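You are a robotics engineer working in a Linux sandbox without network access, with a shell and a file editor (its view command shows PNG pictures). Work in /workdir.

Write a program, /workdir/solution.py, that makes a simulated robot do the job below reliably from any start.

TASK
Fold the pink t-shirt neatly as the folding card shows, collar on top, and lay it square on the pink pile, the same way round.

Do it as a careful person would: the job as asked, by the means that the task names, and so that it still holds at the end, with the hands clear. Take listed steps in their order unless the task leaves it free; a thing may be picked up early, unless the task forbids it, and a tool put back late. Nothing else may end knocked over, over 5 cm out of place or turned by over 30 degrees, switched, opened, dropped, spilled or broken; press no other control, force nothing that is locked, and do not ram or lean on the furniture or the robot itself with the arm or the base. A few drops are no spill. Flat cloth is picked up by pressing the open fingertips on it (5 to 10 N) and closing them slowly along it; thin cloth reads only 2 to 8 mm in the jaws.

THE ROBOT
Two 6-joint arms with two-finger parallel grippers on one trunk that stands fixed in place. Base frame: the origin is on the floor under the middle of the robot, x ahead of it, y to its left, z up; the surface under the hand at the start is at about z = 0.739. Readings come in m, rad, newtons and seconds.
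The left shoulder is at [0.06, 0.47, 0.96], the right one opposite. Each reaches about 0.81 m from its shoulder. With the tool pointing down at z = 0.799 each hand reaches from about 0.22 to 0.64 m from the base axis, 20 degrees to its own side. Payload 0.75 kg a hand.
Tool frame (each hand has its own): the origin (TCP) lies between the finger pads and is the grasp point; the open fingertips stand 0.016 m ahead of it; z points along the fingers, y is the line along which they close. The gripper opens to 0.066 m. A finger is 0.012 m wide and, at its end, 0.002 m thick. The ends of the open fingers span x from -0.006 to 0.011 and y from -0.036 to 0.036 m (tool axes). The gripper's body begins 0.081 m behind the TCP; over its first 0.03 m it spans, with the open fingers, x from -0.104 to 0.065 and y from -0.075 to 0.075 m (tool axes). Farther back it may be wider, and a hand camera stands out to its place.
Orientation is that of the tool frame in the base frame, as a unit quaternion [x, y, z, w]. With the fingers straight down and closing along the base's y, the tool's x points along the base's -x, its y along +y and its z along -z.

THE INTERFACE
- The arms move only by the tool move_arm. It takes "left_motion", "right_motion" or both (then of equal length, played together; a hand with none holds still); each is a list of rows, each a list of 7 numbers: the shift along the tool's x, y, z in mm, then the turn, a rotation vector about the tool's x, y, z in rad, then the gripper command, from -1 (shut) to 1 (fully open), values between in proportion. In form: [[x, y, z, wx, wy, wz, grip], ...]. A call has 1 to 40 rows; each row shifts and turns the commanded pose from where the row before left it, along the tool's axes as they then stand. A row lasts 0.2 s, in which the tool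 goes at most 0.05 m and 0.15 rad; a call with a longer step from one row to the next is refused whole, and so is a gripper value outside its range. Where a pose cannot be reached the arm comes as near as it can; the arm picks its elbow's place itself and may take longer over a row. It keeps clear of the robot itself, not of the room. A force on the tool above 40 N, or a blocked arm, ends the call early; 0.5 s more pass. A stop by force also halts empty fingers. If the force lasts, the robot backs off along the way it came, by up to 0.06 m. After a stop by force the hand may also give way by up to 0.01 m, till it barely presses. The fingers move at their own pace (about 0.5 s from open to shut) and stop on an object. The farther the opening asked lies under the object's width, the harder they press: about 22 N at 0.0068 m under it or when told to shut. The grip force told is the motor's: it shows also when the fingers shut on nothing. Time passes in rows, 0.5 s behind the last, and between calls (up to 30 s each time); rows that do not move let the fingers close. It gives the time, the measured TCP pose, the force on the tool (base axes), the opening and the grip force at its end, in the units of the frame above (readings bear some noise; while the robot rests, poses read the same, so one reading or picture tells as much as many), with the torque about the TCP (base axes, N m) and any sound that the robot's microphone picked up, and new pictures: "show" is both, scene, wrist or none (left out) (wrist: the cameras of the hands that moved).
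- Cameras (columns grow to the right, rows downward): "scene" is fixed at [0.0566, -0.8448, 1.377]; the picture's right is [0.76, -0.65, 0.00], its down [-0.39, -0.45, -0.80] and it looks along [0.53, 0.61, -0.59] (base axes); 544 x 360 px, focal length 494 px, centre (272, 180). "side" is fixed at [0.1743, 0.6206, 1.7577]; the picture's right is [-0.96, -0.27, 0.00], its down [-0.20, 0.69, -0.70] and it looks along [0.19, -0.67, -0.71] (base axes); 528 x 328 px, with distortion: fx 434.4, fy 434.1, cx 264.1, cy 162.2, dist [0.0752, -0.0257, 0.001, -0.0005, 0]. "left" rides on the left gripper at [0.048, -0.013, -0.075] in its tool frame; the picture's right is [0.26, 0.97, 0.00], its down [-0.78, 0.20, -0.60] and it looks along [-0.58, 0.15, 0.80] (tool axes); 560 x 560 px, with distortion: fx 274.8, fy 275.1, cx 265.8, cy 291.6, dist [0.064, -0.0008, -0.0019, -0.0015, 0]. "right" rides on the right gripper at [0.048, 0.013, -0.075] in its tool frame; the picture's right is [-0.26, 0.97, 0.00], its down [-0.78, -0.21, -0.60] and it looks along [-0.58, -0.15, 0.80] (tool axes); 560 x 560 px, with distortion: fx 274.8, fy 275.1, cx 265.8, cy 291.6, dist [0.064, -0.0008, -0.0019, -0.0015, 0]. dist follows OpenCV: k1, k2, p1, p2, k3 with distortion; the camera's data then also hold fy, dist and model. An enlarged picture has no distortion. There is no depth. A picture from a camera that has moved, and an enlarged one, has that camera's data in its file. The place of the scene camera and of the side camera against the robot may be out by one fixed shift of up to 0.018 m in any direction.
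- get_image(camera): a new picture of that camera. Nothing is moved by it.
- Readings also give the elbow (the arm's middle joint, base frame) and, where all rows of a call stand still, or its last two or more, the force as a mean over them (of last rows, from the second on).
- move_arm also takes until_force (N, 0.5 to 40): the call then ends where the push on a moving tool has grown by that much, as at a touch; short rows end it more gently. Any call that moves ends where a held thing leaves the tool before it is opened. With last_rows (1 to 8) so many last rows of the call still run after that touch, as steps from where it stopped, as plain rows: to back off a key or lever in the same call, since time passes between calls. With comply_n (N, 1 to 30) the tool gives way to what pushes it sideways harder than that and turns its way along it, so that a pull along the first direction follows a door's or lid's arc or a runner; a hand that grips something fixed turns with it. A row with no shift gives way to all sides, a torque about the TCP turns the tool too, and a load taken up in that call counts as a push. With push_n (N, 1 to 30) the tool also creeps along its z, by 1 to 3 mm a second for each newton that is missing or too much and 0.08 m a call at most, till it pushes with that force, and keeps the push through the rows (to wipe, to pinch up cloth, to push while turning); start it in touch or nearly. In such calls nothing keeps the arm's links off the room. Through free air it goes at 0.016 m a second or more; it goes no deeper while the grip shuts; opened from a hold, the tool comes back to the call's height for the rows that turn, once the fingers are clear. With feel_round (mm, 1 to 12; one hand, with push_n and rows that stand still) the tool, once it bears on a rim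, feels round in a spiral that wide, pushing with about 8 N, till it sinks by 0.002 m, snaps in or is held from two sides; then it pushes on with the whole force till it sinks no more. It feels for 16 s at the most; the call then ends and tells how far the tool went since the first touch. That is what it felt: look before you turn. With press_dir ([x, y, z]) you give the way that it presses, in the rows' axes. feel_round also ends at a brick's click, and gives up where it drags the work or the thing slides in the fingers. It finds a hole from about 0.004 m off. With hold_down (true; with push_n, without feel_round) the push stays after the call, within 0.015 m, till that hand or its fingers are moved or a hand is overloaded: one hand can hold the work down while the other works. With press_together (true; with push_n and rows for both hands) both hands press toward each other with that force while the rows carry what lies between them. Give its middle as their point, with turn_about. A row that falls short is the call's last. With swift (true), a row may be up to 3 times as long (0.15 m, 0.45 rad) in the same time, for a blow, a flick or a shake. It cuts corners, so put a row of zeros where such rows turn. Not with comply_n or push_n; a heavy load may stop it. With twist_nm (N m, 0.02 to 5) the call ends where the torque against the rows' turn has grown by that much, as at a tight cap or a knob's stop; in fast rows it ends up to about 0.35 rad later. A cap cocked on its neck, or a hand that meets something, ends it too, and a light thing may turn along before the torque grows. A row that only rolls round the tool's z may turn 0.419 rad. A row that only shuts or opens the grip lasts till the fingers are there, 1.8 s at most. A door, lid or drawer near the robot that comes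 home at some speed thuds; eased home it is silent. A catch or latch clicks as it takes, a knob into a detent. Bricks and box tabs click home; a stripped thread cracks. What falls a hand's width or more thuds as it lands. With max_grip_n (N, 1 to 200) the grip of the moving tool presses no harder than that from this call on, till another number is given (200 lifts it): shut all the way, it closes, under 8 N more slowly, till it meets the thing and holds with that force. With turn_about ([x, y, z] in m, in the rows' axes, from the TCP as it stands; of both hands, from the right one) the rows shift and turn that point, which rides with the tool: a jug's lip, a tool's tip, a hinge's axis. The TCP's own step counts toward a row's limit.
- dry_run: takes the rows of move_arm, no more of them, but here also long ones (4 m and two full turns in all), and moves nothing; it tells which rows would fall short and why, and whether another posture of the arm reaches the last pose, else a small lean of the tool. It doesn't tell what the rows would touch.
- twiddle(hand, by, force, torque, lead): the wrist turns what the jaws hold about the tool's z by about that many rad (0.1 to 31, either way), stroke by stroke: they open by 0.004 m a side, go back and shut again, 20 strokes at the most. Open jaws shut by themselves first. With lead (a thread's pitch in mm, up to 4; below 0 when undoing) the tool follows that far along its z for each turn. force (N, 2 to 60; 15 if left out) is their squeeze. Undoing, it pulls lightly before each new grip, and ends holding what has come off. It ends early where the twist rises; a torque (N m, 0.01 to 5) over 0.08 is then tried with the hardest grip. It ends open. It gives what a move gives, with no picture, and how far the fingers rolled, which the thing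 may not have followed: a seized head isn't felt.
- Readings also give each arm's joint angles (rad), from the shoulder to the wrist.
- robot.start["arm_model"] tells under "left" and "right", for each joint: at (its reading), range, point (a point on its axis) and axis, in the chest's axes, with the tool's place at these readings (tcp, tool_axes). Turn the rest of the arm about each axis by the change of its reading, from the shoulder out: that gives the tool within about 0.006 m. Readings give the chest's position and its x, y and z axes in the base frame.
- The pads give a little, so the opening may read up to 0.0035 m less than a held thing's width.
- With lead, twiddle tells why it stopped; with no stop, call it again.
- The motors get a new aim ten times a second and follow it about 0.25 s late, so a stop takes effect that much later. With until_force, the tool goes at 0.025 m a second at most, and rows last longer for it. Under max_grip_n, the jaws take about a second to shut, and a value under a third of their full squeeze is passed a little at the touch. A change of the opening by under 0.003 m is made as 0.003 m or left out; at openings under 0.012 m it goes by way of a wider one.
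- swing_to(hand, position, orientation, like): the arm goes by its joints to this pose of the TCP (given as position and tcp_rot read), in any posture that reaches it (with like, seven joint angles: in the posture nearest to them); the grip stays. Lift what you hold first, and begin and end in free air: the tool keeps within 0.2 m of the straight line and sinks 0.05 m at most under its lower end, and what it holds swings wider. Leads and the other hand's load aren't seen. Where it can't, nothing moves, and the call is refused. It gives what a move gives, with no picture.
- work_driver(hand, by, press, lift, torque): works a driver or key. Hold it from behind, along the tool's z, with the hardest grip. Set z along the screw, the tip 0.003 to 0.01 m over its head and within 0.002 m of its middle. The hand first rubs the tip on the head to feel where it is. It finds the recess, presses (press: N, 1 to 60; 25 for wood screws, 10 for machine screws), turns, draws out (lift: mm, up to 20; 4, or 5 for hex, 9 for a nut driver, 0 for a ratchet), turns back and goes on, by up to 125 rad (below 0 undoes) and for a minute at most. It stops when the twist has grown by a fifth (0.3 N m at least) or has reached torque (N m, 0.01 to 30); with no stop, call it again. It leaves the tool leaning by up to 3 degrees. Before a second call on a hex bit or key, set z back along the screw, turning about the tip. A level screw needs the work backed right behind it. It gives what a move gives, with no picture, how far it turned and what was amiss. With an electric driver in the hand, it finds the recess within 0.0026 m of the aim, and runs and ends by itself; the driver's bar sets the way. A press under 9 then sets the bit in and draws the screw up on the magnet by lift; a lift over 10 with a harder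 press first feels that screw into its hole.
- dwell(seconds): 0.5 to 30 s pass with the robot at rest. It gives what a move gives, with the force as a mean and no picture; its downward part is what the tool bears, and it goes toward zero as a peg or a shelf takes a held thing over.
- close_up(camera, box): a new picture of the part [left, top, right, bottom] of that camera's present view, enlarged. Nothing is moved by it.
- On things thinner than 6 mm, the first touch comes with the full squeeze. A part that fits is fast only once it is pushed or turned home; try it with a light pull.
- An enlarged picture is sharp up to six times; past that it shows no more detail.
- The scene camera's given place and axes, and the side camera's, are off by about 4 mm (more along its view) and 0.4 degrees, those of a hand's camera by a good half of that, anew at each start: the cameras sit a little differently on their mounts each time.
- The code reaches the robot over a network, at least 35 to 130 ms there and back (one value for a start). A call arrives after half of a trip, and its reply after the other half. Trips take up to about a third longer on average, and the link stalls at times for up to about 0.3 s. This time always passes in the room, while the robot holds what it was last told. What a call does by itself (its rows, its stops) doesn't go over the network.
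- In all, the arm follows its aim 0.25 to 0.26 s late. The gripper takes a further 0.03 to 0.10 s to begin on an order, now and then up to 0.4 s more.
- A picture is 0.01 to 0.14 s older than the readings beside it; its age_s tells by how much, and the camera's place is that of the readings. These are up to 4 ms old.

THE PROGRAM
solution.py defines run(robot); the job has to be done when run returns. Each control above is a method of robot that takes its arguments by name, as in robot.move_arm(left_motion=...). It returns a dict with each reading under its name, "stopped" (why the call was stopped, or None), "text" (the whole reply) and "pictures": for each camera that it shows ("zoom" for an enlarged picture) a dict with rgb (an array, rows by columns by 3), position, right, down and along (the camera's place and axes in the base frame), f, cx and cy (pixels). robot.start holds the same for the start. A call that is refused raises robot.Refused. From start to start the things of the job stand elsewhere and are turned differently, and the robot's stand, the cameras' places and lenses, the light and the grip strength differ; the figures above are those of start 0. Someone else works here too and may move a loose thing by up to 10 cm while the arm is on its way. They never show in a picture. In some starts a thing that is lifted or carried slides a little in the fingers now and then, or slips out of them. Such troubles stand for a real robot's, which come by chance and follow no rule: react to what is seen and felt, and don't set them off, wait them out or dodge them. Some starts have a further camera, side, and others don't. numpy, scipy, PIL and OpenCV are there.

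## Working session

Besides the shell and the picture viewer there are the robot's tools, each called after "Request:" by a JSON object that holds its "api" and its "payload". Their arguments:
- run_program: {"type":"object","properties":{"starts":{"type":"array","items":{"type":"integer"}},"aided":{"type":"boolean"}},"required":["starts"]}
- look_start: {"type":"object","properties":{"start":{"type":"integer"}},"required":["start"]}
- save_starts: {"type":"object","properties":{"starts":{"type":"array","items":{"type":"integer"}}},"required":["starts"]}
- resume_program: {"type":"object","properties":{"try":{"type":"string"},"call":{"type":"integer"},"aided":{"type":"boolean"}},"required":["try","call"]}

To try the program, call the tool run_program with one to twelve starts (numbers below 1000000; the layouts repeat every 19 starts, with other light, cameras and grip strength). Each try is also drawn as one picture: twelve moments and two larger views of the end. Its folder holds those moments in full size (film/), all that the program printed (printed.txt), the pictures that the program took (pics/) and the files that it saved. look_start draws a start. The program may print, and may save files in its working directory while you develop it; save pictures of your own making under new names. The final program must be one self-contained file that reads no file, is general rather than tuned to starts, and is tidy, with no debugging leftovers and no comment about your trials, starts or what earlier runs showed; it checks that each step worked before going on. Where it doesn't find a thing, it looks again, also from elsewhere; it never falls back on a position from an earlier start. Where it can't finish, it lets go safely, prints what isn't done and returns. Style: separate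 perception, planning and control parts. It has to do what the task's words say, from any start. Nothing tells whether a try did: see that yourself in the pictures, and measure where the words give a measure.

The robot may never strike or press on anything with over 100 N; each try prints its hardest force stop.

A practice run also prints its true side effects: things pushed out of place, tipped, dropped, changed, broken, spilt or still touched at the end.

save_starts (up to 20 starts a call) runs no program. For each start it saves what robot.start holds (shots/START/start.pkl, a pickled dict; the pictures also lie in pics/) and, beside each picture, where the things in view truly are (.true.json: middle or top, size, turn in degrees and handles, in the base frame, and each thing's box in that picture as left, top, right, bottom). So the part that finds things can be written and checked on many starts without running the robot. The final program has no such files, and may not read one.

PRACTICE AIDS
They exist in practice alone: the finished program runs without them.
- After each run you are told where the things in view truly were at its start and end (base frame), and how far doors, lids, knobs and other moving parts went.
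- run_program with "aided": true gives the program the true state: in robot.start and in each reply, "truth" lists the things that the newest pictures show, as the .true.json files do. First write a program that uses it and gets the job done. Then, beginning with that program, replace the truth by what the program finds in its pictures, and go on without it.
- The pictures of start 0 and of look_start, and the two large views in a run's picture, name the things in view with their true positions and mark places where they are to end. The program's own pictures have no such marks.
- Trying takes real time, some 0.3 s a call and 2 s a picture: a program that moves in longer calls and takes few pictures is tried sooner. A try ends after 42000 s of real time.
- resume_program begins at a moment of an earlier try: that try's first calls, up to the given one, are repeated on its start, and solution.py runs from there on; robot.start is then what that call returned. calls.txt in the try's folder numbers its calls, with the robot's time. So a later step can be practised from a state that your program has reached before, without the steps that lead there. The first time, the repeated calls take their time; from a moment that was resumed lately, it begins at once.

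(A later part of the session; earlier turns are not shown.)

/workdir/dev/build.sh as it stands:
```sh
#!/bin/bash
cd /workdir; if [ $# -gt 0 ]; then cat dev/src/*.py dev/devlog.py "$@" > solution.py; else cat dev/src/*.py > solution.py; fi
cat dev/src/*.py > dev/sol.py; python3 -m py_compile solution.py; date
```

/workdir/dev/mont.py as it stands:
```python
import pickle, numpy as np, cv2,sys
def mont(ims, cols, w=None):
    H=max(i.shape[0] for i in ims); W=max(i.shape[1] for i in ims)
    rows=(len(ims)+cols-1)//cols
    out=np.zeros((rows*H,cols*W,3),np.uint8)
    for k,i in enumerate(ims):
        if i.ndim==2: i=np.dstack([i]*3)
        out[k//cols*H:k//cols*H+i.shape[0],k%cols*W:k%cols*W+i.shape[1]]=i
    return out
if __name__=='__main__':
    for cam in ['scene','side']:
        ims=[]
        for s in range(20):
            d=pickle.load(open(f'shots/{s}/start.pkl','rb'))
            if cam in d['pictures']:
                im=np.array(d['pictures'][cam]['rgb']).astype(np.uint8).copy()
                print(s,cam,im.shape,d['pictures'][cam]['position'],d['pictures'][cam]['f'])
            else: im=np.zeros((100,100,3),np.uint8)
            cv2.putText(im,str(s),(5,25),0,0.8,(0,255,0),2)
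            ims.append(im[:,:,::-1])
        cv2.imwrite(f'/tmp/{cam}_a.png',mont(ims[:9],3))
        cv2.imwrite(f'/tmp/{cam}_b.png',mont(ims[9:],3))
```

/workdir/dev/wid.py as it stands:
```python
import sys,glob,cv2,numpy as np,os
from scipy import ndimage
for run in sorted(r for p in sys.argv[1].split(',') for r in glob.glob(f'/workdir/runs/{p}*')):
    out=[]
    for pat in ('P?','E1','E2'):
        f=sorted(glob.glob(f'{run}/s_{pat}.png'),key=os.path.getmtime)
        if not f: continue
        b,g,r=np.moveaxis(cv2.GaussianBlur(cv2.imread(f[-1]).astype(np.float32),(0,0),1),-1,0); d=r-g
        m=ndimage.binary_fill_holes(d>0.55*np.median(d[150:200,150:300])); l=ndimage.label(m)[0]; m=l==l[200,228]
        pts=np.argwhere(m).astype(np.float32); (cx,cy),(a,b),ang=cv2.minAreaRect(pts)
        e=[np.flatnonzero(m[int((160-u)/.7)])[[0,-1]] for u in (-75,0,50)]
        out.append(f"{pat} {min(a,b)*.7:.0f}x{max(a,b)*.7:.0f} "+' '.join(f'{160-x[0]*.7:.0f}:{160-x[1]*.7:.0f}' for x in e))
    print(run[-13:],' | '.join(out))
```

```bash
cd /workdir && cat dev/src/e*
```

```text
# ----------------------------------------------------------------------------------------------
# The job
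# ----------------------------------------------------------------------------------------------

class Job:
    """The steps of the card. shirt is the garment's frame, and outline its present shape in it."""

    ATTEMPTS = 3
    TRAVEL = 0.045  # step of a move through free air
    TRAIL = 0.005  # how far cloth stays behind the hand that slides it

    def __init__(self, robot):
        self.rig = Rig(robot)
        self.hands, self.models = self.rig.hands, self.rig.models
        self.shirt, self.outline, self.edge_height = None, PATTERN, CLOTH
        self.pile, self.table, self.nearest, self.farthest = None, NOMINAL_TABLE, None, None

    def steps(self):
        return [("find the shirt", self.survey),
                ("find the pile", self.find_pile),
                ("fold the first side in", lambda: self.fold_side(self.pile_hand)),
                ("fold the second side in", lambda: self.fold_side(self.free_hand)),
                ("fold the hem up", self.fold_hem),
                ("lay the shirt on the pile, collar on top", self.lay_on_pile),
                ("smooth it", self.smooth),
                ("have it neat and square with the pile", self.inspect)]

    @property
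    def pile_hand(self):
        return "left" if self.pile.origin[1] > 0 else "right"

    @property
    def free_hand(self):
        return HANDS[self.pile_hand == "left"]

    # Looking

    def look_from(self, poses):
        self.rig.glide(poses, dict.fromkeys(poses, FULL_OPENING), self.TRAVEL)
        return self.rig.look(*poses)

    def look_down_on(self, frame, name):
        return self.look_from({name: plan_view_pose(name, self.models[name], frame)})[0]

    def survey(self):
        """Find the spread shirt, and calibrate the arms and cameras on it."""
        views = self.rig.views(self.rig.robot.start)
        ahead = Frame(np.array([HEM_LINE, 0, self.table]), 0.0)
        for _ in range(self.ATTEMPTS):
            for poses in survey_poses(find_flat_shirt(views, self.table) or ahead):
                views += self.look_from(poses)
            guess = find_flat_shirt(views, self.table)
            if guess:
                self.shirt, share = self.rig.calibration.fit(views, guess)
                for hand in self.hands.values():
                    hand.aim = hand.tip
                if share > 0.75:
                    self.table = self.shirt.origin[2]
                    return
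            views = self.look_from({name: rest_pose(name, self.table) for name in HANDS})
        raise Trouble("no spread shirt is in view")

    def find_pile(self):
        views = [view for view in self.rig.views(self.rig.robot.start) if view.camera not in HANDS]
        for name, y in (("right", -0.40), ("right", -0.55), ("left", 0.40)):
            for x in (0.27, 0.45):
                views += self.look_from({name: aimed(np.array([0.36, y, self.table + 0.34]),
                                                     -0.26 * SIDE[name], np.array([x, y, self.table]))})
            for guess in spot_piles(views, self.shirt):
                if self.look_at_pile(guess):
                    lying = np.vstack([self.shirt.to_base(*PATTERN.T), self.pile.to_base(*PILE.T)])
                    self.nearest = max(lying[:, 0].min() - 0.02, 0.19)
                    return
        raise Trouble("no pile is in view")

    def look_at_pile(self, guess):
        """Measure the pile from straight above, following it if it is not where it was thought."""
        name = "left" if guess.origin[1] > 0 else "right"
        for _ in range(self.ATTEMPTS):
            foot = Frame(np.r_[guess.origin[:2], self.table], guess.yaw)
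            view = self.look_down_on(Frame(foot.to_base(0, 0, 2 * LAYER), foot.yaw), name)
            guess = read_pile(view, foot)
            if guess is None:
                return False
            if np.linalg.norm(foot.to_local(guess.origin)) < 0.025:
                self.pile, self.farthest = guess, room_behind(view, guess, self.table)
                return True
        return False

    def look_at_shirt(self):
        """Update the shirt's frame; returns how far its edges are off the expected outline."""
        middle = self.shirt.moved(*(self.outline.min(0) + self.outline.max(0)) / 2)
        views = self.look_from(overview_poses(middle))
        self.shirt, _ = refind(views, self.shirt, self.outline, self.edge_height)
        return max(misfit(views, self.shirt, self.outline, self.edge_height, self.pile))

    def check_shape(self):
        if self.look_at_shirt() > 0.04 and self.look_at_shirt() > 0.04:
            raise Trouble("the shirt does not lie as it should")

    # Handling cloth

    def slide(self, spots, goal, yaw=0.0, opening=0.0):
        """Press fingertips on spots of the garment and slide it to a new frame."""
        def poses(t, height):
            frame = Frame(start.origin + t * way, start.yaw + t * angle)
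            upright = {name: Pose(frame.to_base(*spot, height), tool_axes(yaw + t * angle))
                       for name, spot in spots.items()}
            return {name: self.models[name].leaned(pose) if opening else pose
                    for name, pose in upright.items()}

        start, way, angle = self.shirt, goal.origin - self.shirt.origin, wrap(goal.yaw - self.shirt.yaw)
        way += self.TRAIL * heading(bearing(way))
        self.rig.glide(poses(0, 0.06), dict.fromkeys(spots, opening), self.TRAVEL)
        self.rig.glide(poses(0, self.edge_height), step=0.016)
        legs = int(np.linalg.norm(way) / 0.1) + 1
        for leg in range(1, legs + 1):
            self.rig.press(spots, 7)
            self.rig.glide({name: Pose(np.r_[pose.p[:2], self.hands[name].aim.p[2]], pose.R)
                            for name, pose in poses(leg / legs, 0).items()}, step=0.018, rows=2)
        self.rig.shift(dict.fromkeys(spots, UP * 0.06), step=0.025)
        self.shirt = goal

    def pinch(self, pinches, frames):
        """Press the open fingertips on the cloth and close them slowly along it."""
        def poses(height):
            return {name: pinch.pose(self.models[name], frames[name], height) for name, pinch in pinches.items()}

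        openings = {name: pinch.opening for name, pinch in pinches.items()}
        self.rig.glide(poses(0.024), openings, rows=2)
        self.rig.settle(pinches, 0.003, (1, 1, 0))
        self.rig.glide(poses(0.003), step=0.012)
        self.rig.press(pinches, 8)
        self.rig.shift({name: pinch.stroke(frames[name]) for name, pinch in pinches.items()},
                       dict.fromkeys(pinches, 0), rows=int(max(openings.values()) / 0.0035))

    def take(self, pinches):
        """Sight an edge from close by and pinch it up; returns the garment's frame as each hand saw it."""
        empty, seen = pinches, dict.fromkeys(pinches, self.shirt)
        for _ in range(self.ATTEMPTS):
            for view in self.look_from({name: pinch.pose(self.models[name], seen[name], 0.045)
                                        for name, pinch in empty.items()}):
                edge = pinches[view.camera].edge
                seen[view.camera], share = fit_outline(
                    [view], seen[view.camera], self.outline, self.edge_height,
                    keep=lambda u, v: np.hypot(u - edge[0], v - edge[1]) < 0.085)
                if share < 0.3:
                    raise Setback("the cloth's edge is not under the fingers")
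            self.pinch(empty, seen)
            empty = {name: pinch for name, pinch in pinches.items() if not self.hands[name].holds}
            if not empty:
                return seen
            self.rig.shift(dict.fromkeys(empty, UP * 0.03))
        raise Setback("the fingers do not catch the cloth")

    def release(self, ways, opening=0.022):
        """Open the hands, draw them off the cloth's edge, each along its own way, and lift them."""
        self.rig.shift({name: 0.25 * way + UP * 0.003 for name, way in ways.items()},
                       dict.fromkeys(ways, opening), rows=2)
        self.rig.follow({name: [shifted(self.hands[name].aim, way * part + UP * lift) for part, lift
                                in [(0.25, 0), (0.5, 0), (0.75, 0), (0.8, 0.025), (0.8, 0.06)]]
                         for name, way in ways.items()})

    def put_back(self, pinches):
        """Lay out flat again whatever is still held."""
        holding = {name: pinch for name, pinch in pinches.items() if self.hands[name].holds}
        empty = [name for name in HANDS if name not in holding]
        if empty:
            self.rig.shift(dict.fromkeys(empty, UP * 0.05))
            self.rig.glide({name: rest_pose(name, self.table) for name in empty}, step=self.TRAVEL)
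        if holding:
            self.rig.glide({name: pinch.pose(self.models[name], self.shirt, 0.012)
                            for name, pinch in holding.items()}, step=0.02)
            self.release({name: self.shirt.direction(*0.03 * pinch.outward) for name, pinch in holding.items()})

    def persist(self, pinches, move):
        """Make a move with pinched cloth; after a setback, start over unless the cloth has gone over."""
        for _ in range(self.ATTEMPTS - 1):
            try:
                return move(pinches)
            except Setback:
                self.put_back(pinches)
                if self.look_at_shirt() > 0.05:
                    return None
        return move(pinches)

    # Sides and sleeves in

    def fold_side(self, near):
        self.persist(side_pinches(near), self.swing_side)
        self.outline = clipped(self.outline, (0, SIDE[near]), FOLD)
        self.edge_height += 0.001
        self.check_shape()

    def offer_side(self, far, pinch):
        """Slide the shirt toward the far hand until that reaches the side to be folded."""
        for _ in range(self.ATTEMPTS):
            past = -SIDE[far] * self.shirt.to_base(*pinch.edge)[1]
            if past < ACROSS or self.models[far].strain(pinch.pose(self.models[far], self.shirt)) < 0.002:
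                return
            lead = (self.outline[:, 1] * SIDE[far]).max() - 0.025
            spots = {far: (0.31, SIDE[far] * min(lead, 0.16)),
                     HANDS[far == "left"]: (max(0.05, 0.295 - self.shirt.origin[0]), SIDE[far] * min(lead, 0.08))}
            self.slide(spots, towed(self.shirt, self.shirt.origin[1] + SIDE[far] * (past - ACROSS + 0.005)))
            self.check_shape()

    def swing_side(self, pinches):
        """Lift a side, tow the shirt by it to where the arms can finish, and lay it over."""
        def swing(frames, axes, phases):
            self.rig.follow({name: side_swing(self.hands[name].aim, frames[name], pinches[name].held,
                                              axes[name], phases) for name in pinches})

        near, far = pinches
        side = SIDE[near]
        self.offer_side(far, pinches[far])
        seen = self.take(pinches)
        swing(seen, {name: self.hands[name].aim.R for name in pinches}, np.linspace(0, TOWING, 5))
        goal = towed(self.shirt, side * 0.012)
        taut = goal.moved(0, side * 0.014, side * 0.025)
        axes = {near: tool_axes(goal.yaw + 0.5 * side), far: tool_axes(goal.yaw)}
        self.rig.glide({name: Pose(side_arc(taut, pinch.held, TOWING), axes[name])
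                        for name, pinch in pinches.items()}, step=0.022)
        self.shirt = goal
        swing(dict.fromkeys(pinches, goal), axes, np.linspace(TOWING, np.pi / 2, 4))
        collar, share = fit_outline(self.rig.look(near), goal, self.outline, CLOTH,
                                    keep=lambda u, v: (u > 0.33) & (side * v < 0.06))
        if share > 0.5:
            neck = collar.to_base(NECK, 0)
            self.shirt = Frame(neck, bearing(neck - goal.origin)).moved(-NECK, 0)
        outward = self.shirt.direction(0, side)
        axes = {near: tool_axes(goal.yaw - 0.5 * side), far: tool_axes(goal.yaw, 0.65, bearing(outward))}
        swing(dict.fromkeys(pinches, self.shirt), axes, np.linspace(np.pi / 2, np.pi, 9))
        self.release(dict.fromkeys(pinches, 0.018 * (UP - outward)), 0.018)

    # Hem up to the shoulders

    def fold_hem(self):
        self.persist(hem_pinches(), self.swing_hem)
        self.shirt, self.outline, self.edge_height = self.shirt.moved(MIDDLE, 0), PACKET, 0.008
        self.check_shape()

    def offer_hem(self):
        """Slide the shirt to where both hands get at its hem."""
        for _ in range(self.ATTEMPTS):
            x, y = self.shirt.origin[0], self.shirt.to_base(NECK, 0)[1]
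            if x > HEM_LINE - 0.012 and abs(y) < 0.045:
                return
            self.slide({"left": (max(0.06, 0.3 - x), 0.0), "right": (0.305, 0.0)},
                       Frame(np.array([max(x, HEM_LINE + 0.003), 0, self.table]), 0.0))
            self.check_shape()

    def swing_hem(self, pinches):
        """Lift the hem, which draws the collar nearer, and lay it on the shoulders."""
        self.offer_hem()
        self.rig.glide(hem_poses(self.shirt, 0.08, 0.16, 0.26, 0.0), step=self.TRAVEL)
        self.rig.glide(hem_poses(self.shirt, 0.03, 0.10, 0.22, 1.2), step=self.TRAVEL)
        self.take(pinches)
        apart = np.linalg.norm(self.hands["left"].aim.p - self.hands["right"].aim.p)
        self.rig.glide(hem_poses(self.shirt, 0.0, 0.17, apart), step=0.022)
        self.rig.glide(hem_poses(self.shirt, 0.11, 0.15, apart), step=0.025)
        views = self.rig.look(*HANDS)
        spine = Chart(self.shirt, (0.12, 0.45), (-0.04, 0.04), 0.002)
        neck = spine.u[np.cumsum(spine.cloth(views, CLOTH).mean(1)).argmax()]
        self.shirt, _ = fit_outline(views, self.shirt.moved(neck - NECK, 0), self.outline, CLOTH,
                                    keep=lambda u, v: u > 0.29)
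        self.rig.follow({name: [shifted(between(self.hands[name].aim, end, t), UP * 0.1 * t * (1 - t))
                                for t in np.linspace(0, 1, 10)[1:]]
                         for name, end in hem_poses(self.shirt, 0.372, 0.017, apart + 0.008, 1.75).items()})
        self.release(dict.fromkeys(pinches, self.shirt.direction(0.036, 0) + UP * 0.02), 0.025)
        self.rig.glide({name: Pose(np.array([0.42, 0.16 * side, self.table + 0.21]), tool_axes(0.6 * side))
                        for name, side in SIDE.items()}, step=self.TRAVEL)

    # Collar on top, square on the pile

    def lay_on_pile(self):
        self.persist({}, lambda _: self.turn_over())

    def bring_beside_pile(self):
        name, side = self.pile_hand, SIDE[self.free_hand]
        for attempt in range(self.ATTEMPTS + 1):
            if not self.look_at_pile(self.pile):
                self.find_pile()
            goal = beside(self.pile, side, self.models[name], self.table, self.nearest, self.farthest)
            slack = 1 + attempt / 2
            if (np.linalg.norm(self.shirt.origin - goal.origin) < 0.011 * slack
                    and abs(self.shirt.yaw - goal.yaw) < 0.05 * slack):
                return
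            self.rig.glide({name: Pose(self.shirt.to_base(-0.04, 0, 0.2), FINGERS_DOWN)}, step=self.TRAVEL)
            self.slide({name: (-0.015, -0.01 * side)}, goal,
                       bearing(self.shirt.origin - self.models[name].shoulder), 0.064)
            self.shirt, _ = refind([self.look_down_on(self.shirt, name)], self.shirt, PACKET, self.edge_height)
        raise Trouble("the folded shirt does not come to lie beside the pile")

    def take_packet(self):
        """Pinch all layers of the folded shirt at the side away from the pile."""
        name, side = self.pile_hand, SIDE[self.free_hand]
        for deeper, enough in ((0, 0.0048), (0.006, 0.004), (0.012, 0.003)):
            pinch = packet_pinch(self.models[name], self.shirt, side, deeper)
            self.rig.glide({name: pinch.pose(self.models[name], self.shirt, 0.05)}, step=self.TRAVEL)
            self.pinch({name: pinch}, {name: self.shirt})
            if self.hands[name].read_opening > enough:
                return pinch
            self.release({name: self.shirt.direction(0, 0.03 * side)}, 0.03)
        raise Setback("the fingers do not catch the cloth")

    def turn_over(self):
        name = self.pile_hand
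        self.rig.glide({self.free_hand: rest_pose(self.free_hand, self.table)}, step=self.TRAVEL)
        self.bring_beside_pile()
        pinch = self.take_packet()
        self.rig.follow({name: page_turn(self.hands[name].aim, pinch, self.shirt, self.pile, self.farthest)})
        self.release({name: self.pile.direction(0, 0.05 * SIDE[name]) + UP * 0.016}, 0.03)

    def look_at_front(self):
        """Update the frame of the shirt on the pile; returns how far it sticks out of the pile's edges."""
        for nearer in (0.0, 0.04):
            view = self.look_down_on(self.pile.moved(-nearer, 0), self.pile_hand)
            star = find_star(view, self.pile, LAYER)
            if star:
                self.shirt = star.moved(-STAR, 0)
                return misfit([view], self.pile, PACKET, 0.75 * LAYER)[0]
        raise Trouble("the shirt's front does not show on the pile")

    def smooth(self):
        """Stroke the upper half outward by as much as it has fallen short of the pile's far edge."""
        name = self.pile_hand
        self.look_at_front()
        short = -SIDE[name] * self.pile.to_local(self.shirt.to_base(0.04, 0))[1]
        if short < 0.005:
            return
        pose = partial(smoothing_pose, self.models[name], self.shirt, SIDE[name])
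        way = min(short + 0.004, 0.02)
        self.rig.glide({name: pose(0.075)}, {name: 0.064}, self.TRAVEL)
        self.rig.glide({name: pose(0.03)}, step=0.02)
        self.rig.settle([name])
        for goal in (pose(0.011), pose(0.011, way), pose(0.07, way)):
            self.rig.glide({name: goal}, step=0.015)

    def inspect(self):
        off = max(self.look_at_front(), *np.abs(self.pile.to_local(self.shirt.origin)))
        if off > 0.025:
            raise Trouble(f"the shirt is {1000 * off:.0f} mm off the pile's edges")
        if abs(self.shirt.yaw - self.pile.yaw) > np.radians(12):
            raise Trouble("the shirt lies askew on the pile")

    def clear_away(self):
        """Set down what is held, and bring both hands clear of the work."""
        holding = [name for name, hand in self.hands.items() if hand.holds]
        for name in holding:
            place = self.hands[name].aim.p
            over_pile = np.abs(self.pile.to_local(place)).max() < 0.13
            floor = self.pile.origin[2] if over_pile else self.table
            with suppress(Trouble, self.rig.robot.Refused):
                self.rig.shift({name: UP * min(floor + 0.03 - place[2], 0)}, step=0.02)
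                self.release({name: np.zeros(3)})
        with suppress(Trouble, self.rig.robot.Refused):
            self.rig.shift({name: UP * max(self.table + 0.2 - hand.aim.p[2], 0)
                            for name, hand in self.hands.items()})
            self.rig.glide({name: rest_pose(name, self.table) for name in HANDS},
                           dict.fromkeys(HANDS, FULL_OPENING), self.TRAVEL)


def run(robot):
    job = Job(robot)
    steps = job.steps()
    try:
        while steps:
            steps[0][1]()
            steps.pop(0)
        print("Done: the shirt is folded and lies square on the pile.")
    except (Trouble, robot.Refused) as trouble:
        print(f"Not done: {'; '.join(name for name, _ in steps)}. Reason: {trouble}.")
    job.clear_away()
```

```bash
cd /workdir && dev/build.sh && wc -l solution.py && awk 'length>120{print FILENAME": "FNR": "length}' solution.py; python3 -m pyflakes solution.py 2>&1 | head; python3 - <<'E'
import ast,re
s=open('solution.py').read()
t=ast.parse(s)
names=set()
for n in ast.walk(t):
    if isinstance(n,(ast.FunctionDef,ast.ClassDef)): names.add(n.name)
    if isinstance(n,ast.Assign):
        for x in n.targets:
            for y in ast.walk(x):
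                if isinstance(y,ast.Name): names.add(y.id)
                if isinstance(y,ast.Attribute): names.add(y.attr)
    if isinstance(n,ast.arg): names.add(n.arg)
    if isinstance(n,(ast.Import,ast.ImportFrom)):
        for a in n.names: names.add(a.asname or a.name)
for n in sorted(names):
    if len(re.findall(r'\b'+re.escape(n)+r'\b',s))<2: print('unused',n)
# per-function unused args / locals
for f in ast.walk(t):
    if isinstance(f,ast.FunctionDef):
        loads={n.id for n in ast.walk(f) if isinstance(n,ast.Name) and isinstance(n.ctx,ast.Load)}
        stores={n.id for n in ast.walk(f) if isinstance(n,ast.Name) and isinstance(n.ctx,ast.Store)}|{a.arg for a in f.args.args}
        u=stores-loads-{'_','self'}
        if u: print(f.name,u)
E
grep -n "open(\|truth\|print(\|savez\|imwrite\|pickle" solution.py; cat dev/final.py | head -60
```

```text
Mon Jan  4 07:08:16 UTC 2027
1272 solution.py
python3.13: No module named pyflakes
unused least_squares
1269:        print("Done: the shirt is folded and lies square on the pile.")
1271:        print(f"Not done: {'; '.join(name for name, _ in steps)}. Reason: {trouble}.")
"""End picture of clean-build tries, with the pile's outline (from the last look before the turn) drawn in."""
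import sys,glob,re,json,cv2,numpy as np
sys.path.insert(0,'/workdir/dev')
from sol import *
from mont import mont
def view(f): return View('right',dict(json.load(open(f[:-3]+'json')),rgb=cv2.imread(f)[...,::-1]))
def blob(v,ch,h):
    m=v.sample(v.cloth.astype(np.float32),ch.points(h))>.5; l=ndimage.label(m)[0]; return l==l[len(l)//2,len(l)//2]
ims=[]
for run in sorted(glob.glob(f'/workdir/runs/{sys.argv[1]}*')):
    P=sorted(glob.glob(run+'/pics/*_right.png')); a,b=view(P[-3]),view(P[-1])
    ray=a.rays([[266,300]]); c=a.on_plane(ray,a.pose.p[2]-0.335)[0][0]
    pile=read_pile(a,Frame(c-UP*0.042,0.0)); ch=Chart(pile,(-.14,.14),(-.14,.14),0.0007)
    A,B=blob(a,ch,-0.0105),blob(b,ch,0.011)
    def ext(m):
        u=ch.u[m.sum(1)>12]; v=ch.v[m.sum(0)>12]; return np.array([u[0],u[-1],v[0],v[-1]])*1000
    ea,eb=ext(A),ext(B); s0,s1=find_star(a,pile,0),find_star(b,pile,0.018)
    hull=cv2.fillConvexPoly(np.zeros(A.shape,np.uint8),cv2.convexHull(np.argwhere(A)[:,::-1].astype(np.int32)),1)
    print(run[-9:],'edges(near,far,right,left)',np.round(eb-ea),'size',np.round([eb[1]-eb[0],eb[3]-eb[2]]),'pile',np.round([ea[1]-ea[0],ea[3]-ea[2]]),'out %.0f'%(ndimage.distance_transform_edt(hull==0)[B].max()*.7),'star',np.round(s0.to_local(s1.origin)*1000),'%.0f deg'%np.degrees(s1.yaw-pile.yaw))
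    im=np.ascontiguousarray(b.sample(b.rgb,ch.points(0.011)))
    cv2.drawContours(im,cv2.findContours(A.astype(np.uint8),0,1)[0],-1,(0,170,0),1)
    im=np.ascontiguousarray(im[::-1,::-1,::-1]); cv2.putText(im,run[-4:],(150,15),0,.55,(200,0,0),2); ims.append(im)
cv2.imwrite('/tmp/m.png',mont(ims,4))
```

```bash
cd /workdir && sed -i '/^from scipy.optimize import least_squares$/d' dev/src/a_geometry.py && dev/build.sh && ls runs/038_start5017 && cat dev/land.py | head -40; grep -rn "least_squares" dev/final.py dev/land.py dev/wid.py dev/mm.py dev/hooks.py dev/fake.py
```

```text
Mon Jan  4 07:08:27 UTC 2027
calls.txt
dev.txt
film
film.png
log.pkl
pics
printed.txt
s_E1.png
s_E1s.png
s_E2.png
s_E2s.png
s_El.png
s_H1.png
s_Hrel.png
s_Hx1.png
s_L1.png
s_Lrel.png
s_Lx1.png
s_P1.png
s_Prel.png
s_R1.png
s_Rrel.png
s_Rx1.png
solution.py
state_116.pkl
state_130.pkl
state_33.pkl
state_54.pkl
state_63.pkl
state_83.pkl
state_93.pkl
views.pkl
import sys,glob,re,numpy as np
sys.path.insert(0,'/workdir/dev')
from sol import *
def fr(s):
    x,y,a=map(float,s.split(',')); return Frame(np.array([x/1000,y/1000,0]),np.radians(a))
for p in sys.argv[1].split(','):
  for run in sorted(glob.glob(f'/workdir/runs/{p}*'),key=lambda r:int(re.findall(r'start(\d+)',r)[0])):
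    T=open(run+'/dev.txt').read()
    P=re.findall(r'\nP\d n (\d+) \((.*?)\) \((.*?)\)',T); pile=re.findall(r"pile True \('\((.*?)\)",T)
    E=re.findall(r'E\d star (.*)',T); Tr=re.findall(r'E\d true .*?\]\] (.*)',T)
    if not P: print(run); continue
    pile=fr(pile[-1]); goal,pk=fr(P[-1][1]),fr(P[-1][2])
    print(run.split('/')[-1],'n',P[-1][0],'psi %.0f'%np.degrees(pile.yaw),'plan %.0f mis %.0f'%(np.degrees(goal.yaw-pile.yaw),np.degrees(pk.yaw-pile.yaw)),'err',np.round(goal.to_local(pk.origin)*1000),'hinge',np.round(pile.to_local(pk.to_base(0,-FOLD))*1000),'|',E[-1] if E else '',Tr[-1] if Tr else '')
```

```bash
cd /workdir && python3 dev/final.py 035
```

```text
start4010 edges(near,far,right,left) [  1.   6. -20.   1.] size [197. 198.] pile [193. 176.] out 21 star [ 3. -1.] 7 deg
start4012 edges(near,far,right,left) [ 1.  5. -8.  6.] size [195. 186.] pile [190. 172.] out 14 star [3. 6.] 1 deg
start4015 edges(near,far,right,left) [ -9.   3. -11.   2.] size [202. 186.] pile [190. 174.] out 15 star [-1.  2.] 5 deg
start4016 edges(near,far,right,left) [-3.  5. -8.  1.] size [195. 181.] pile [188. 172.] out 12 star [1. 4.] 1 deg
start4018 edges(near,far,right,left) [ -2.   4. -12.   2.] size [198. 189.] pile [192. 175.] out 13 star [2. 4.] 2 deg
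start4019 edges(near,far,right,left) [ -8.   3. -11.   3.] size [204. 190.] pile [193. 176.] out 15 star [-2.  9.] -0 deg
start4020 edges(near,far,right,left) [-10.   3. -12.   1.] size [200. 185.] pile [188. 172.] out 16 star [-3.  6.] -1 deg
start4021 edges(near,far,right,left) [  2.   6. -13.  -4.] size [196. 183.] pile [192. 174.] out 15 star [2. 5.] 3 deg
start4022 edges(near,far,right,left) [-4.  1. -6.  7.] size [193. 184.] pile [187. 172.] out 14 star [-3.  5.] 1 deg
start4023 edges(near,far,right,left) [-6.  1. -4.  5.] size [197. 182.] pile [190. 174.] out 15 star [-2.  6.] 3 deg
start4024 edges(near,far,right,left) [ -2.   4. -13.   4.] size [195. 190.] pile [190. 173.] out 13 star [1. 3.] 3 deg
start4026 edges(near,far,right,left) [-7.  0. -8.  6.] size [194. 186.] pile [187. 172.] out 14 star [-1.  3.] 2 deg
```

Request:
{"api": "run_program", "payload": {"starts": [6004,6005,6006,6007,6008,6009,6010,6011,6012,6013,6014,6015], "aided": false}}

```text
start 6004: the program ran to its end; ended at 201 s after 146 calls; force stops 0; side effects: none; picture: runs/039_start6004/film.png
truly, at the start (base frame, m): pink t-shirt middle [0.481, 0.065, 0.735], its own corners (two of the hem, then the upper outer ends) [[0.246, -0.031, 0.734], [0.32, 0.261, 0.735], [0.636, 0.263, 0.735], [0.523, -0.183, 0.735]], the middle of its top edge [0.656, 0.02, 0.734], 100% lying open; folded pink t-shirt middle [0.414, -0.42, 0.763], turned -107.0 degrees; folded pink t-shirt middle [0.418, -0.417, 0.742], turned -109.0 degrees
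truly, at the end (base frame, m): pink t-shirt middle [0.403, -0.413, 0.785], its own corners (two of the hem, then the upper outer ends) [[0.507, -0.404, 0.78], [0.476, -0.48, 0.781], [0.445, -0.37, 0.784], [0.404, -0.458, 0.786]], the middle of its top edge [0.496, -0.444, 0.777], 28% lying open; folded pink t-shirt middle [0.414, -0.42, 0.763], turned -107.0 degrees; folded pink t-shirt middle [0.418, -0.417, 0.742], turned -109.0 degrees
Done: the shirt is folded and lies square on the pile.

start 6005: the program ran to its end; ended at 215 s after 151 calls; force stops 0; side effects: none; picture: runs/039_start6005/film.png
truly, at the start (base frame, m): pink t-shirt middle [0.425, 0.074, 0.75], its own corners (two of the hem, then the upper outer ends) [[0.234, -0.094, 0.749], [0.208, 0.206, 0.75], [0.506, 0.312, 0.75], [0.546, -0.147, 0.75]], the middle of its top edge [0.604, 0.09, 0.749], 100% lying open; folded pink t-shirt middle [0.5, -0.379, 0.778], turned -109.0 degrees; folded pink t-shirt middle [0.502, -0.377, 0.757], turned -111.0 degrees
truly, at the end (base frame, m): pink t-shirt middle [0.485, -0.385, 0.8], its own corners (two of the hem, then the upper outer ends) [[0.6, -0.374, 0.794], [0.564, -0.444, 0.793], [0.523, -0.343, 0.798], [0.482, -0.435, 0.801]], the middle of its top edge [0.576, -0.405, 0.8], 26% lying open; folded pink t-shirt middle [0.499, -0.389, 0.778], turned -109.0 degrees; folded pink t-shirt middle [0.501, -0.387, 0.757], turned -112.0 degrees
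Done: the shirt is folded and lies square on the pile.

start 6006: the program ran to its end; ended at 226 s after 153 calls; force stops 0; side effects: none; picture: runs/039_start6006/film.png
truly, at the start (base frame, m): pink t-shirt middle [0.454, -0.11, 0.745], its own corners (two of the hem, then the upper outer ends) [[0.257, -0.27, 0.744], [0.242, 0.03, 0.745], [0.544, 0.125, 0.746], [0.567, -0.335, 0.746]], the middle of its top edge [0.634, -0.101, 0.744], 100% lying open; folded pink t-shirt middle [0.327, -0.516, 0.773], turned -87.0 degrees; folded pink t-shirt middle [0.332, -0.508, 0.753], turned -89.0 degrees
truly, at the end (base frame, m): pink t-shirt middle [0.316, -0.524, 0.796], its own corners (two of the hem, then the upper outer ends) [[0.408, -0.478, 0.79], [0.408, -0.551, 0.792], [0.337, -0.468, 0.793], [0.327, -0.564, 0.796]], the middle of its top edge [0.413, -0.51, 0.79], 27% lying open; folded pink t-shirt middle [0.327, -0.516, 0.773], turned -87.0 degrees; folded pink t-shirt middle [0.332, -0.508, 0.753], turned -89.0 degrees
Done: the shirt is folded and lies square on the pile.

start 6007: the program ran to its end; ended at 233 s after 157 calls; force stops 0; side effects: none; picture: runs/039_start6007/film.png
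truly, at the start (base frame, m): pink t-shirt middle [0.426, -0.112, 0.749], its own corners (two of the hem, then the upper outer ends) [[0.205, -0.238, 0.749], [0.239, 0.061, 0.75], [0.552, 0.105, 0.75], [0.5, -0.352, 0.75]], the middle of its top edge [0.605, -0.132, 0.749], 100% lying open; folded pink t-shirt middle [0.379, -0.537, 0.778], turned -83.0 degrees; folded pink t-shirt middle [0.385, -0.53, 0.757], turned -86.0 degrees; folding card middle [0.686, -0.485, 0.88], turned -86.0 degrees
truly, at the end (base frame, m): pink t-shirt middle [0.37, -0.534, 0.8], its own corners (two of the hem, then the upper outer ends) [[0.467, -0.482, 0.804], [0.47, -0.558, 0.801], [0.387, -0.472, 0.798], [0.391, -0.583, 0.802]], the middle of its top edge [0.465, -0.524, 0.799], 27% lying open; folded pink t-shirt middle [0.379, -0.537, 0.778], turned -83.0 degrees; folded pink t-shirt middle [0.385, -0.53, 0.757], turned -86.0 degrees
Done: the shirt is folded and lies square on the pile.

start 6008: the program ran to its end; ended at 224 s after 148 calls; force stops 0; side effects: none; picture: runs/039_start6008/film.png
truly, at the start (base frame, m): pink t-shirt middle [0.452, -0.059, 0.739], its own corners (two of the hem, then the upper outer ends) [[0.246, -0.208, 0.738], [0.248, 0.093, 0.739], [0.555, 0.17, 0.739], [0.551, -0.29, 0.739]], the middle of its top edge [0.632, -0.06, 0.738], 100% lying open; folded pink t-shirt middle [0.405, -0.519, 0.767], turned -111.0 degrees; folded pink t-shirt middle [0.409, -0.517, 0.746], turned -114.0 degrees
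truly, at the end (base frame, m): pink t-shirt middle [0.395, -0.515, 0.789], its own corners (two of the hem, then the upper outer ends) [[0.506, -0.507, 0.786], [0.465, -0.58, 0.781], [0.441, -0.477, 0.787], [0.389, -0.554, 0.79]], the middle of its top edge [0.487, -0.549, 0.786], 28% lying open; folded pink t-shirt middle [0.405, -0.521, 0.767], turned -111.0 degrees; folded pink t-shirt middle [0.408, -0.519, 0.746], turned -114.0 degrees
Done: the shirt is folded and lies square on the pile.

start 6009: the program ran to its end; ended at 211 s after 156 calls; force stops 0; side effects: none; picture: runs/039_start6009/film.png
truly, at the start (base frame, m): pink t-shirt middle [0.464, -0.016, 0.733], its own corners (two of the hem, then the upper outer ends) [[0.249, -0.153, 0.733], [0.269, 0.148, 0.734], [0.58, 0.207, 0.734], [0.55, -0.252, 0.734]], the middle of its top edge [0.643, -0.028, 0.733], 100% lying open; folded pink t-shirt middle [0.456, -0.442, 0.762], turned -115.0 degrees; folded pink t-shirt middle [0.459, -0.44, 0.741], turned -118.0 degrees
truly, at the end (base frame, m): pink t-shirt middle [0.444, -0.443, 0.784], its own corners (two of the hem, then the upper outer ends) [[0.546, -0.45, 0.784], [0.505, -0.516, 0.782], [0.488, -0.414, 0.782], [0.432, -0.486, 0.786]], the middle of its top edge [0.539, -0.481, 0.781], 28% lying open; folded pink t-shirt middle [0.456, -0.442, 0.762], turned -115.0 degrees; folded pink t-shirt middle [0.459, -0.44, 0.741], turned -118.0 degrees
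Done: the shirt is folded and lies square on the pile.

start 6010: the program ran to its end; ended at 205 s after 147 calls; force stops 0; side effects: none; picture: runs/039_start6010/film.png
truly, at the start (base frame, m): pink t-shirt middle [0.411, 0.066, 0.748], its own corners (two of the hem, then the upper outer ends) [[0.225, -0.107, 0.748], [0.189, 0.192, 0.748], [0.484, 0.307, 0.749], [0.538, -0.15, 0.749]], the middle of its top edge [0.59, 0.088, 0.748], 100% lying open; folded pink t-shirt middle [0.38, -0.455, 0.776], turned -99.0 degrees; folded pink t-shirt middle [0.385, -0.451, 0.756], turned -101.0 degrees; folding card middle [0.636, -0.406, 0.879], turned -87.0 degrees
truly, at the end (base frame, m): pink t-shirt middle [0.368, -0.463, 0.8], its own corners (two of the hem, then the upper outer ends) [[0.473, -0.434, 0.796], [0.448, -0.501, 0.793], [0.402, -0.421, 0.797], [0.368, -0.492, 0.798]], the middle of its top edge [0.466, -0.469, 0.794], 27% lying open; folded pink t-shirt middle [0.38, -0.455, 0.776], turned -99.0 degrees; folded pink t-shirt middle [0.385, -0.451, 0.756], turned -101.0 degrees; folding card middle [0.636, -0.406, 0.879], turned -87.0 degrees
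Done: the shirt is folded and lies square on the pile.

start 6011: the program ran to its end; ended at 204 s after 152 calls; force stops 0; side effects: none; picture: runs/039_start6011/film.png
truly, at the start (base frame, m): pink t-shirt middle [0.496, 0.0, 0.739], its own corners (two of the hem, then the upper outer ends) [[0.319, -0.183, 0.738], [0.269, 0.114, 0.739], [0.557, 0.244, 0.74], [0.634, -0.21, 0.74]], the middle of its top edge [0.673, 0.03, 0.738], 100% lying open; folded pink t-shirt middle [0.452, -0.401, 0.767], turned -68.0 degrees; folded pink t-shirt middle [0.454, -0.391, 0.746], turned -71.0 degrees
truly, at the end (base frame, m): pink t-shirt middle [0.446, -0.412, 0.79], its own corners (two of the hem, then the upper outer ends) [[0.526, -0.328, 0.786], [0.553, -0.419, 0.789], [0.446, -0.354, 0.79], [0.47, -0.435, 0.79]], the middle of its top edge [0.532, -0.374, 0.788], 28% lying open; folded pink t-shirt middle [0.452, -0.401, 0.767], turned -68.0 degrees; folded pink t-shirt middle [0.454, -0.391, 0.746], turned -71.0 degrees
Done: the shirt is folded and lies square on the pile.

start 6012: the program ran to its end; ended at 201 s after 136 calls; force stops 0; side effects: none; picture: runs/039_start6012/film.png
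truly, at the start (base frame, m): pink t-shirt middle [0.471, 0.095, 0.744], its own corners (two of the hem, then the upper outer ends) [[0.258, -0.044, 0.744], [0.275, 0.257, 0.744], [0.585, 0.319, 0.745], [0.559, -0.141, 0.745]], the middle of its top edge [0.651, 0.085, 0.743], 100% lying open; folded pink t-shirt middle [0.409, -0.334, 0.772], turned -98.0 degrees; folded pink t-shirt middle [0.414, -0.331, 0.752], turned -101.0 degrees
truly, at the end (base frame, m): pink t-shirt middle [0.397, -0.338, 0.795], its own corners (two of the hem, then the upper outer ends) [[0.507, -0.322, 0.799], [0.481, -0.397, 0.793], [0.432, -0.294, 0.793], [0.393, -0.385, 0.798]], the middle of its top edge [0.491, -0.349, 0.791], 27% lying open; folded pink t-shirt middle [0.409, -0.335, 0.772], turned -98.0 degrees; folded pink t-shirt middle [0.414, -0.331, 0.752], turned -101.0 degrees
Done: the shirt is folded and lies square on the pile.

start 6013: the program ran to its end; ended at 210 s after 147 calls; force stops 0; side effects: none; picture: runs/039_start6013/film.png
truly, at the start (base frame, m): pink t-shirt middle [0.426, -0.003, 0.751], its own corners (two of the hem, then the upper outer ends) [[0.238, -0.174, 0.75], [0.206, 0.125, 0.751], [0.502, 0.237, 0.752], [0.551, -0.221, 0.752]], the middle of its top edge [0.605, 0.016, 0.75], 100% lying open; folded pink t-shirt middle [0.409, -0.4, 0.779], turned -87.0 degrees; folded pink t-shirt middle [0.414, -0.395, 0.759], turned -89.0 degrees
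truly, at the end (base frame, m): pink t-shirt middle [0.401, -0.403, 0.802], its own corners (two of the hem, then the upper outer ends) [[0.5, -0.359, 0.796], [0.497, -0.44, 0.794], [0.425, -0.354, 0.8], [0.416, -0.424, 0.799]], the middle of its top edge [0.496, -0.394, 0.8], 28% lying open; folded pink t-shirt middle [0.409, -0.4, 0.779], turned -87.0 degrees; folded pink t-shirt middle [0.414, -0.395, 0.759], turned -89.0 degrees
Done: the shirt is folded and lies square on the pile.

start 6014: the program ran to its end; ended at 209 s after 151 calls; force stops 0; side effects: none; picture: runs/039_start6014/film.png
truly, at the start (base frame, m): pink t-shirt middle [0.406, 0.042, 0.743], its own corners (two of the hem, then the upper outer ends) [[0.203, -0.111, 0.743], [0.199, 0.19, 0.744], [0.504, 0.274, 0.744], [0.51, -0.187, 0.744]], the middle of its top edge [0.586, 0.045, 0.743], 100% lying open; folded pink t-shirt middle [0.379, -0.407, 0.772], turned -87.0 degrees; folded pink t-shirt middle [0.385, -0.401, 0.751], turned -90.0 degrees
truly, at the end (base frame, m): pink t-shirt middle [0.364, -0.412, 0.793], its own corners (two of the hem, then the upper outer ends) [[0.46, -0.352, 0.787], [0.455, -0.444, 0.786], [0.387, -0.362, 0.791], [0.383, -0.443, 0.793]], the middle of its top edge [0.458, -0.403, 0.787], 28% lying open; folded pink t-shirt middle [0.379, -0.407, 0.772], turned -87.0 degrees; folded pink t-shirt middle [0.385, -0.401, 0.751], turned -90.0 degrees
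Done: the shirt is folded and lies square on the pile.

start 6015: the program ran to its end; ended at 179 s after 131 calls; force stops 0; side effects: none; picture: runs/039_start6015/film.png
truly, at the start (base frame, m): pink t-shirt middle [0.418, 0.121, 0.751], its own corners (two of the hem, then the upper outer ends) [[0.237, -0.058, 0.751], [0.194, 0.24, 0.752], [0.485, 0.363, 0.752], [0.551, -0.093, 0.752]], the middle of its top edge [0.596, 0.147, 0.751], 100% lying open; folded pink t-shirt middle [0.374, -0.338, 0.78], turned -59.0 degrees; folded pink t-shirt middle [0.375, -0.332, 0.759], turned -61.0 degrees
truly, at the end (base frame, m): pink t-shirt middle [0.364, -0.349, 0.802], its own corners (two of the hem, then the upper outer ends) [[0.44, -0.264, 0.804], [0.464, -0.345, 0.8], [0.364, -0.291, 0.801], [0.393, -0.374, 0.81]], the middle of its top edge [0.446, -0.297, 0.799], 28% lying open; folded pink t-shirt middle [0.374, -0.338, 0.78], turned -59.0 degrees; folded pink t-shirt middle [0.375, -0.332, 0.759], turned -61.0 degrees; folding card middle [0.649, -0.39, 0.882], turned -86.0 degrees
Done: the shirt is folded and lies square on the pile.
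```

```bash
cd /workdir && cmp solution.py runs/039_start6004/solution.py && echo same && cp solution.py dev/solution_039.py && rm -rf dev/src_v39 && cp -r dev/src dev/src_v39 && python3 dev/final.py 039
```

```text
same
start6004 edges(near,far,right,left) [-9.  3. -2.  4.] size [200. 179.] pile [188. 174.] out 16 star [-2.  7.] -1 deg
start6005 edges(near,far,right,left) [ -3.  -2. -18.  -2.] size [193. 191.] pile [193. 176.] out 20 star [-6. -3.] 7 deg
start6006 edges(near,far,right,left) [ -6.   5. -11.  -3.] size [198. 181.] pile [188. 173.] out 15 star [-0.  0.] 5 deg
start6007 edges(near,far,right,left) [0. 6. 4. 1.] size [194. 167.] pile [188. 169.] out 14 star [-1.  7.] 0 deg
start6008 edges(near,far,right,left) [-6.  4.  0.  1.] size [200. 175.] pile [190. 174.] out 12 star [0. 6.] 1 deg
start6009 edges(near,far,right,left) [ -7.   6. -12.  -6.] size [202. 181.] pile [189. 175.] out 13 star [3. 6.] 2 deg
start6010 edges(near,far,right,left) [ -6.   1. -13.  -8.] size [201. 180.] pile [193. 175.] out 20 star [ 2. -2.] 7 deg
start6011 edges(near,far,right,left) [ -4.   1. -14.  -4.] size [193. 181.] pile [188. 172.] out 15 star [-0. -2.] 4 deg
start6012 edges(near,far,right,left) [ -3.   3. -14.  -6.] size [198. 183.] pile [193. 176.] out 14 star [-6.  4.] 3 deg
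start6013 edges(near,far,right,left) [-2.  5. -9.  3.] size [196. 184.] pile [189. 172.] out 12 star [0. 2.] 2 deg
start6014 edges(near,far,right,left) [ -8.  -2. -11.   3.] size [195. 186.] pile [189. 172.] out 17 star [-7. -0.] 4 deg
start6015 edges(near,far,right,left) [-14.   2. -15.  -4.] size [204. 183.] pile [188. 172.] out 21 star [-6.  8.] 1 deg
```

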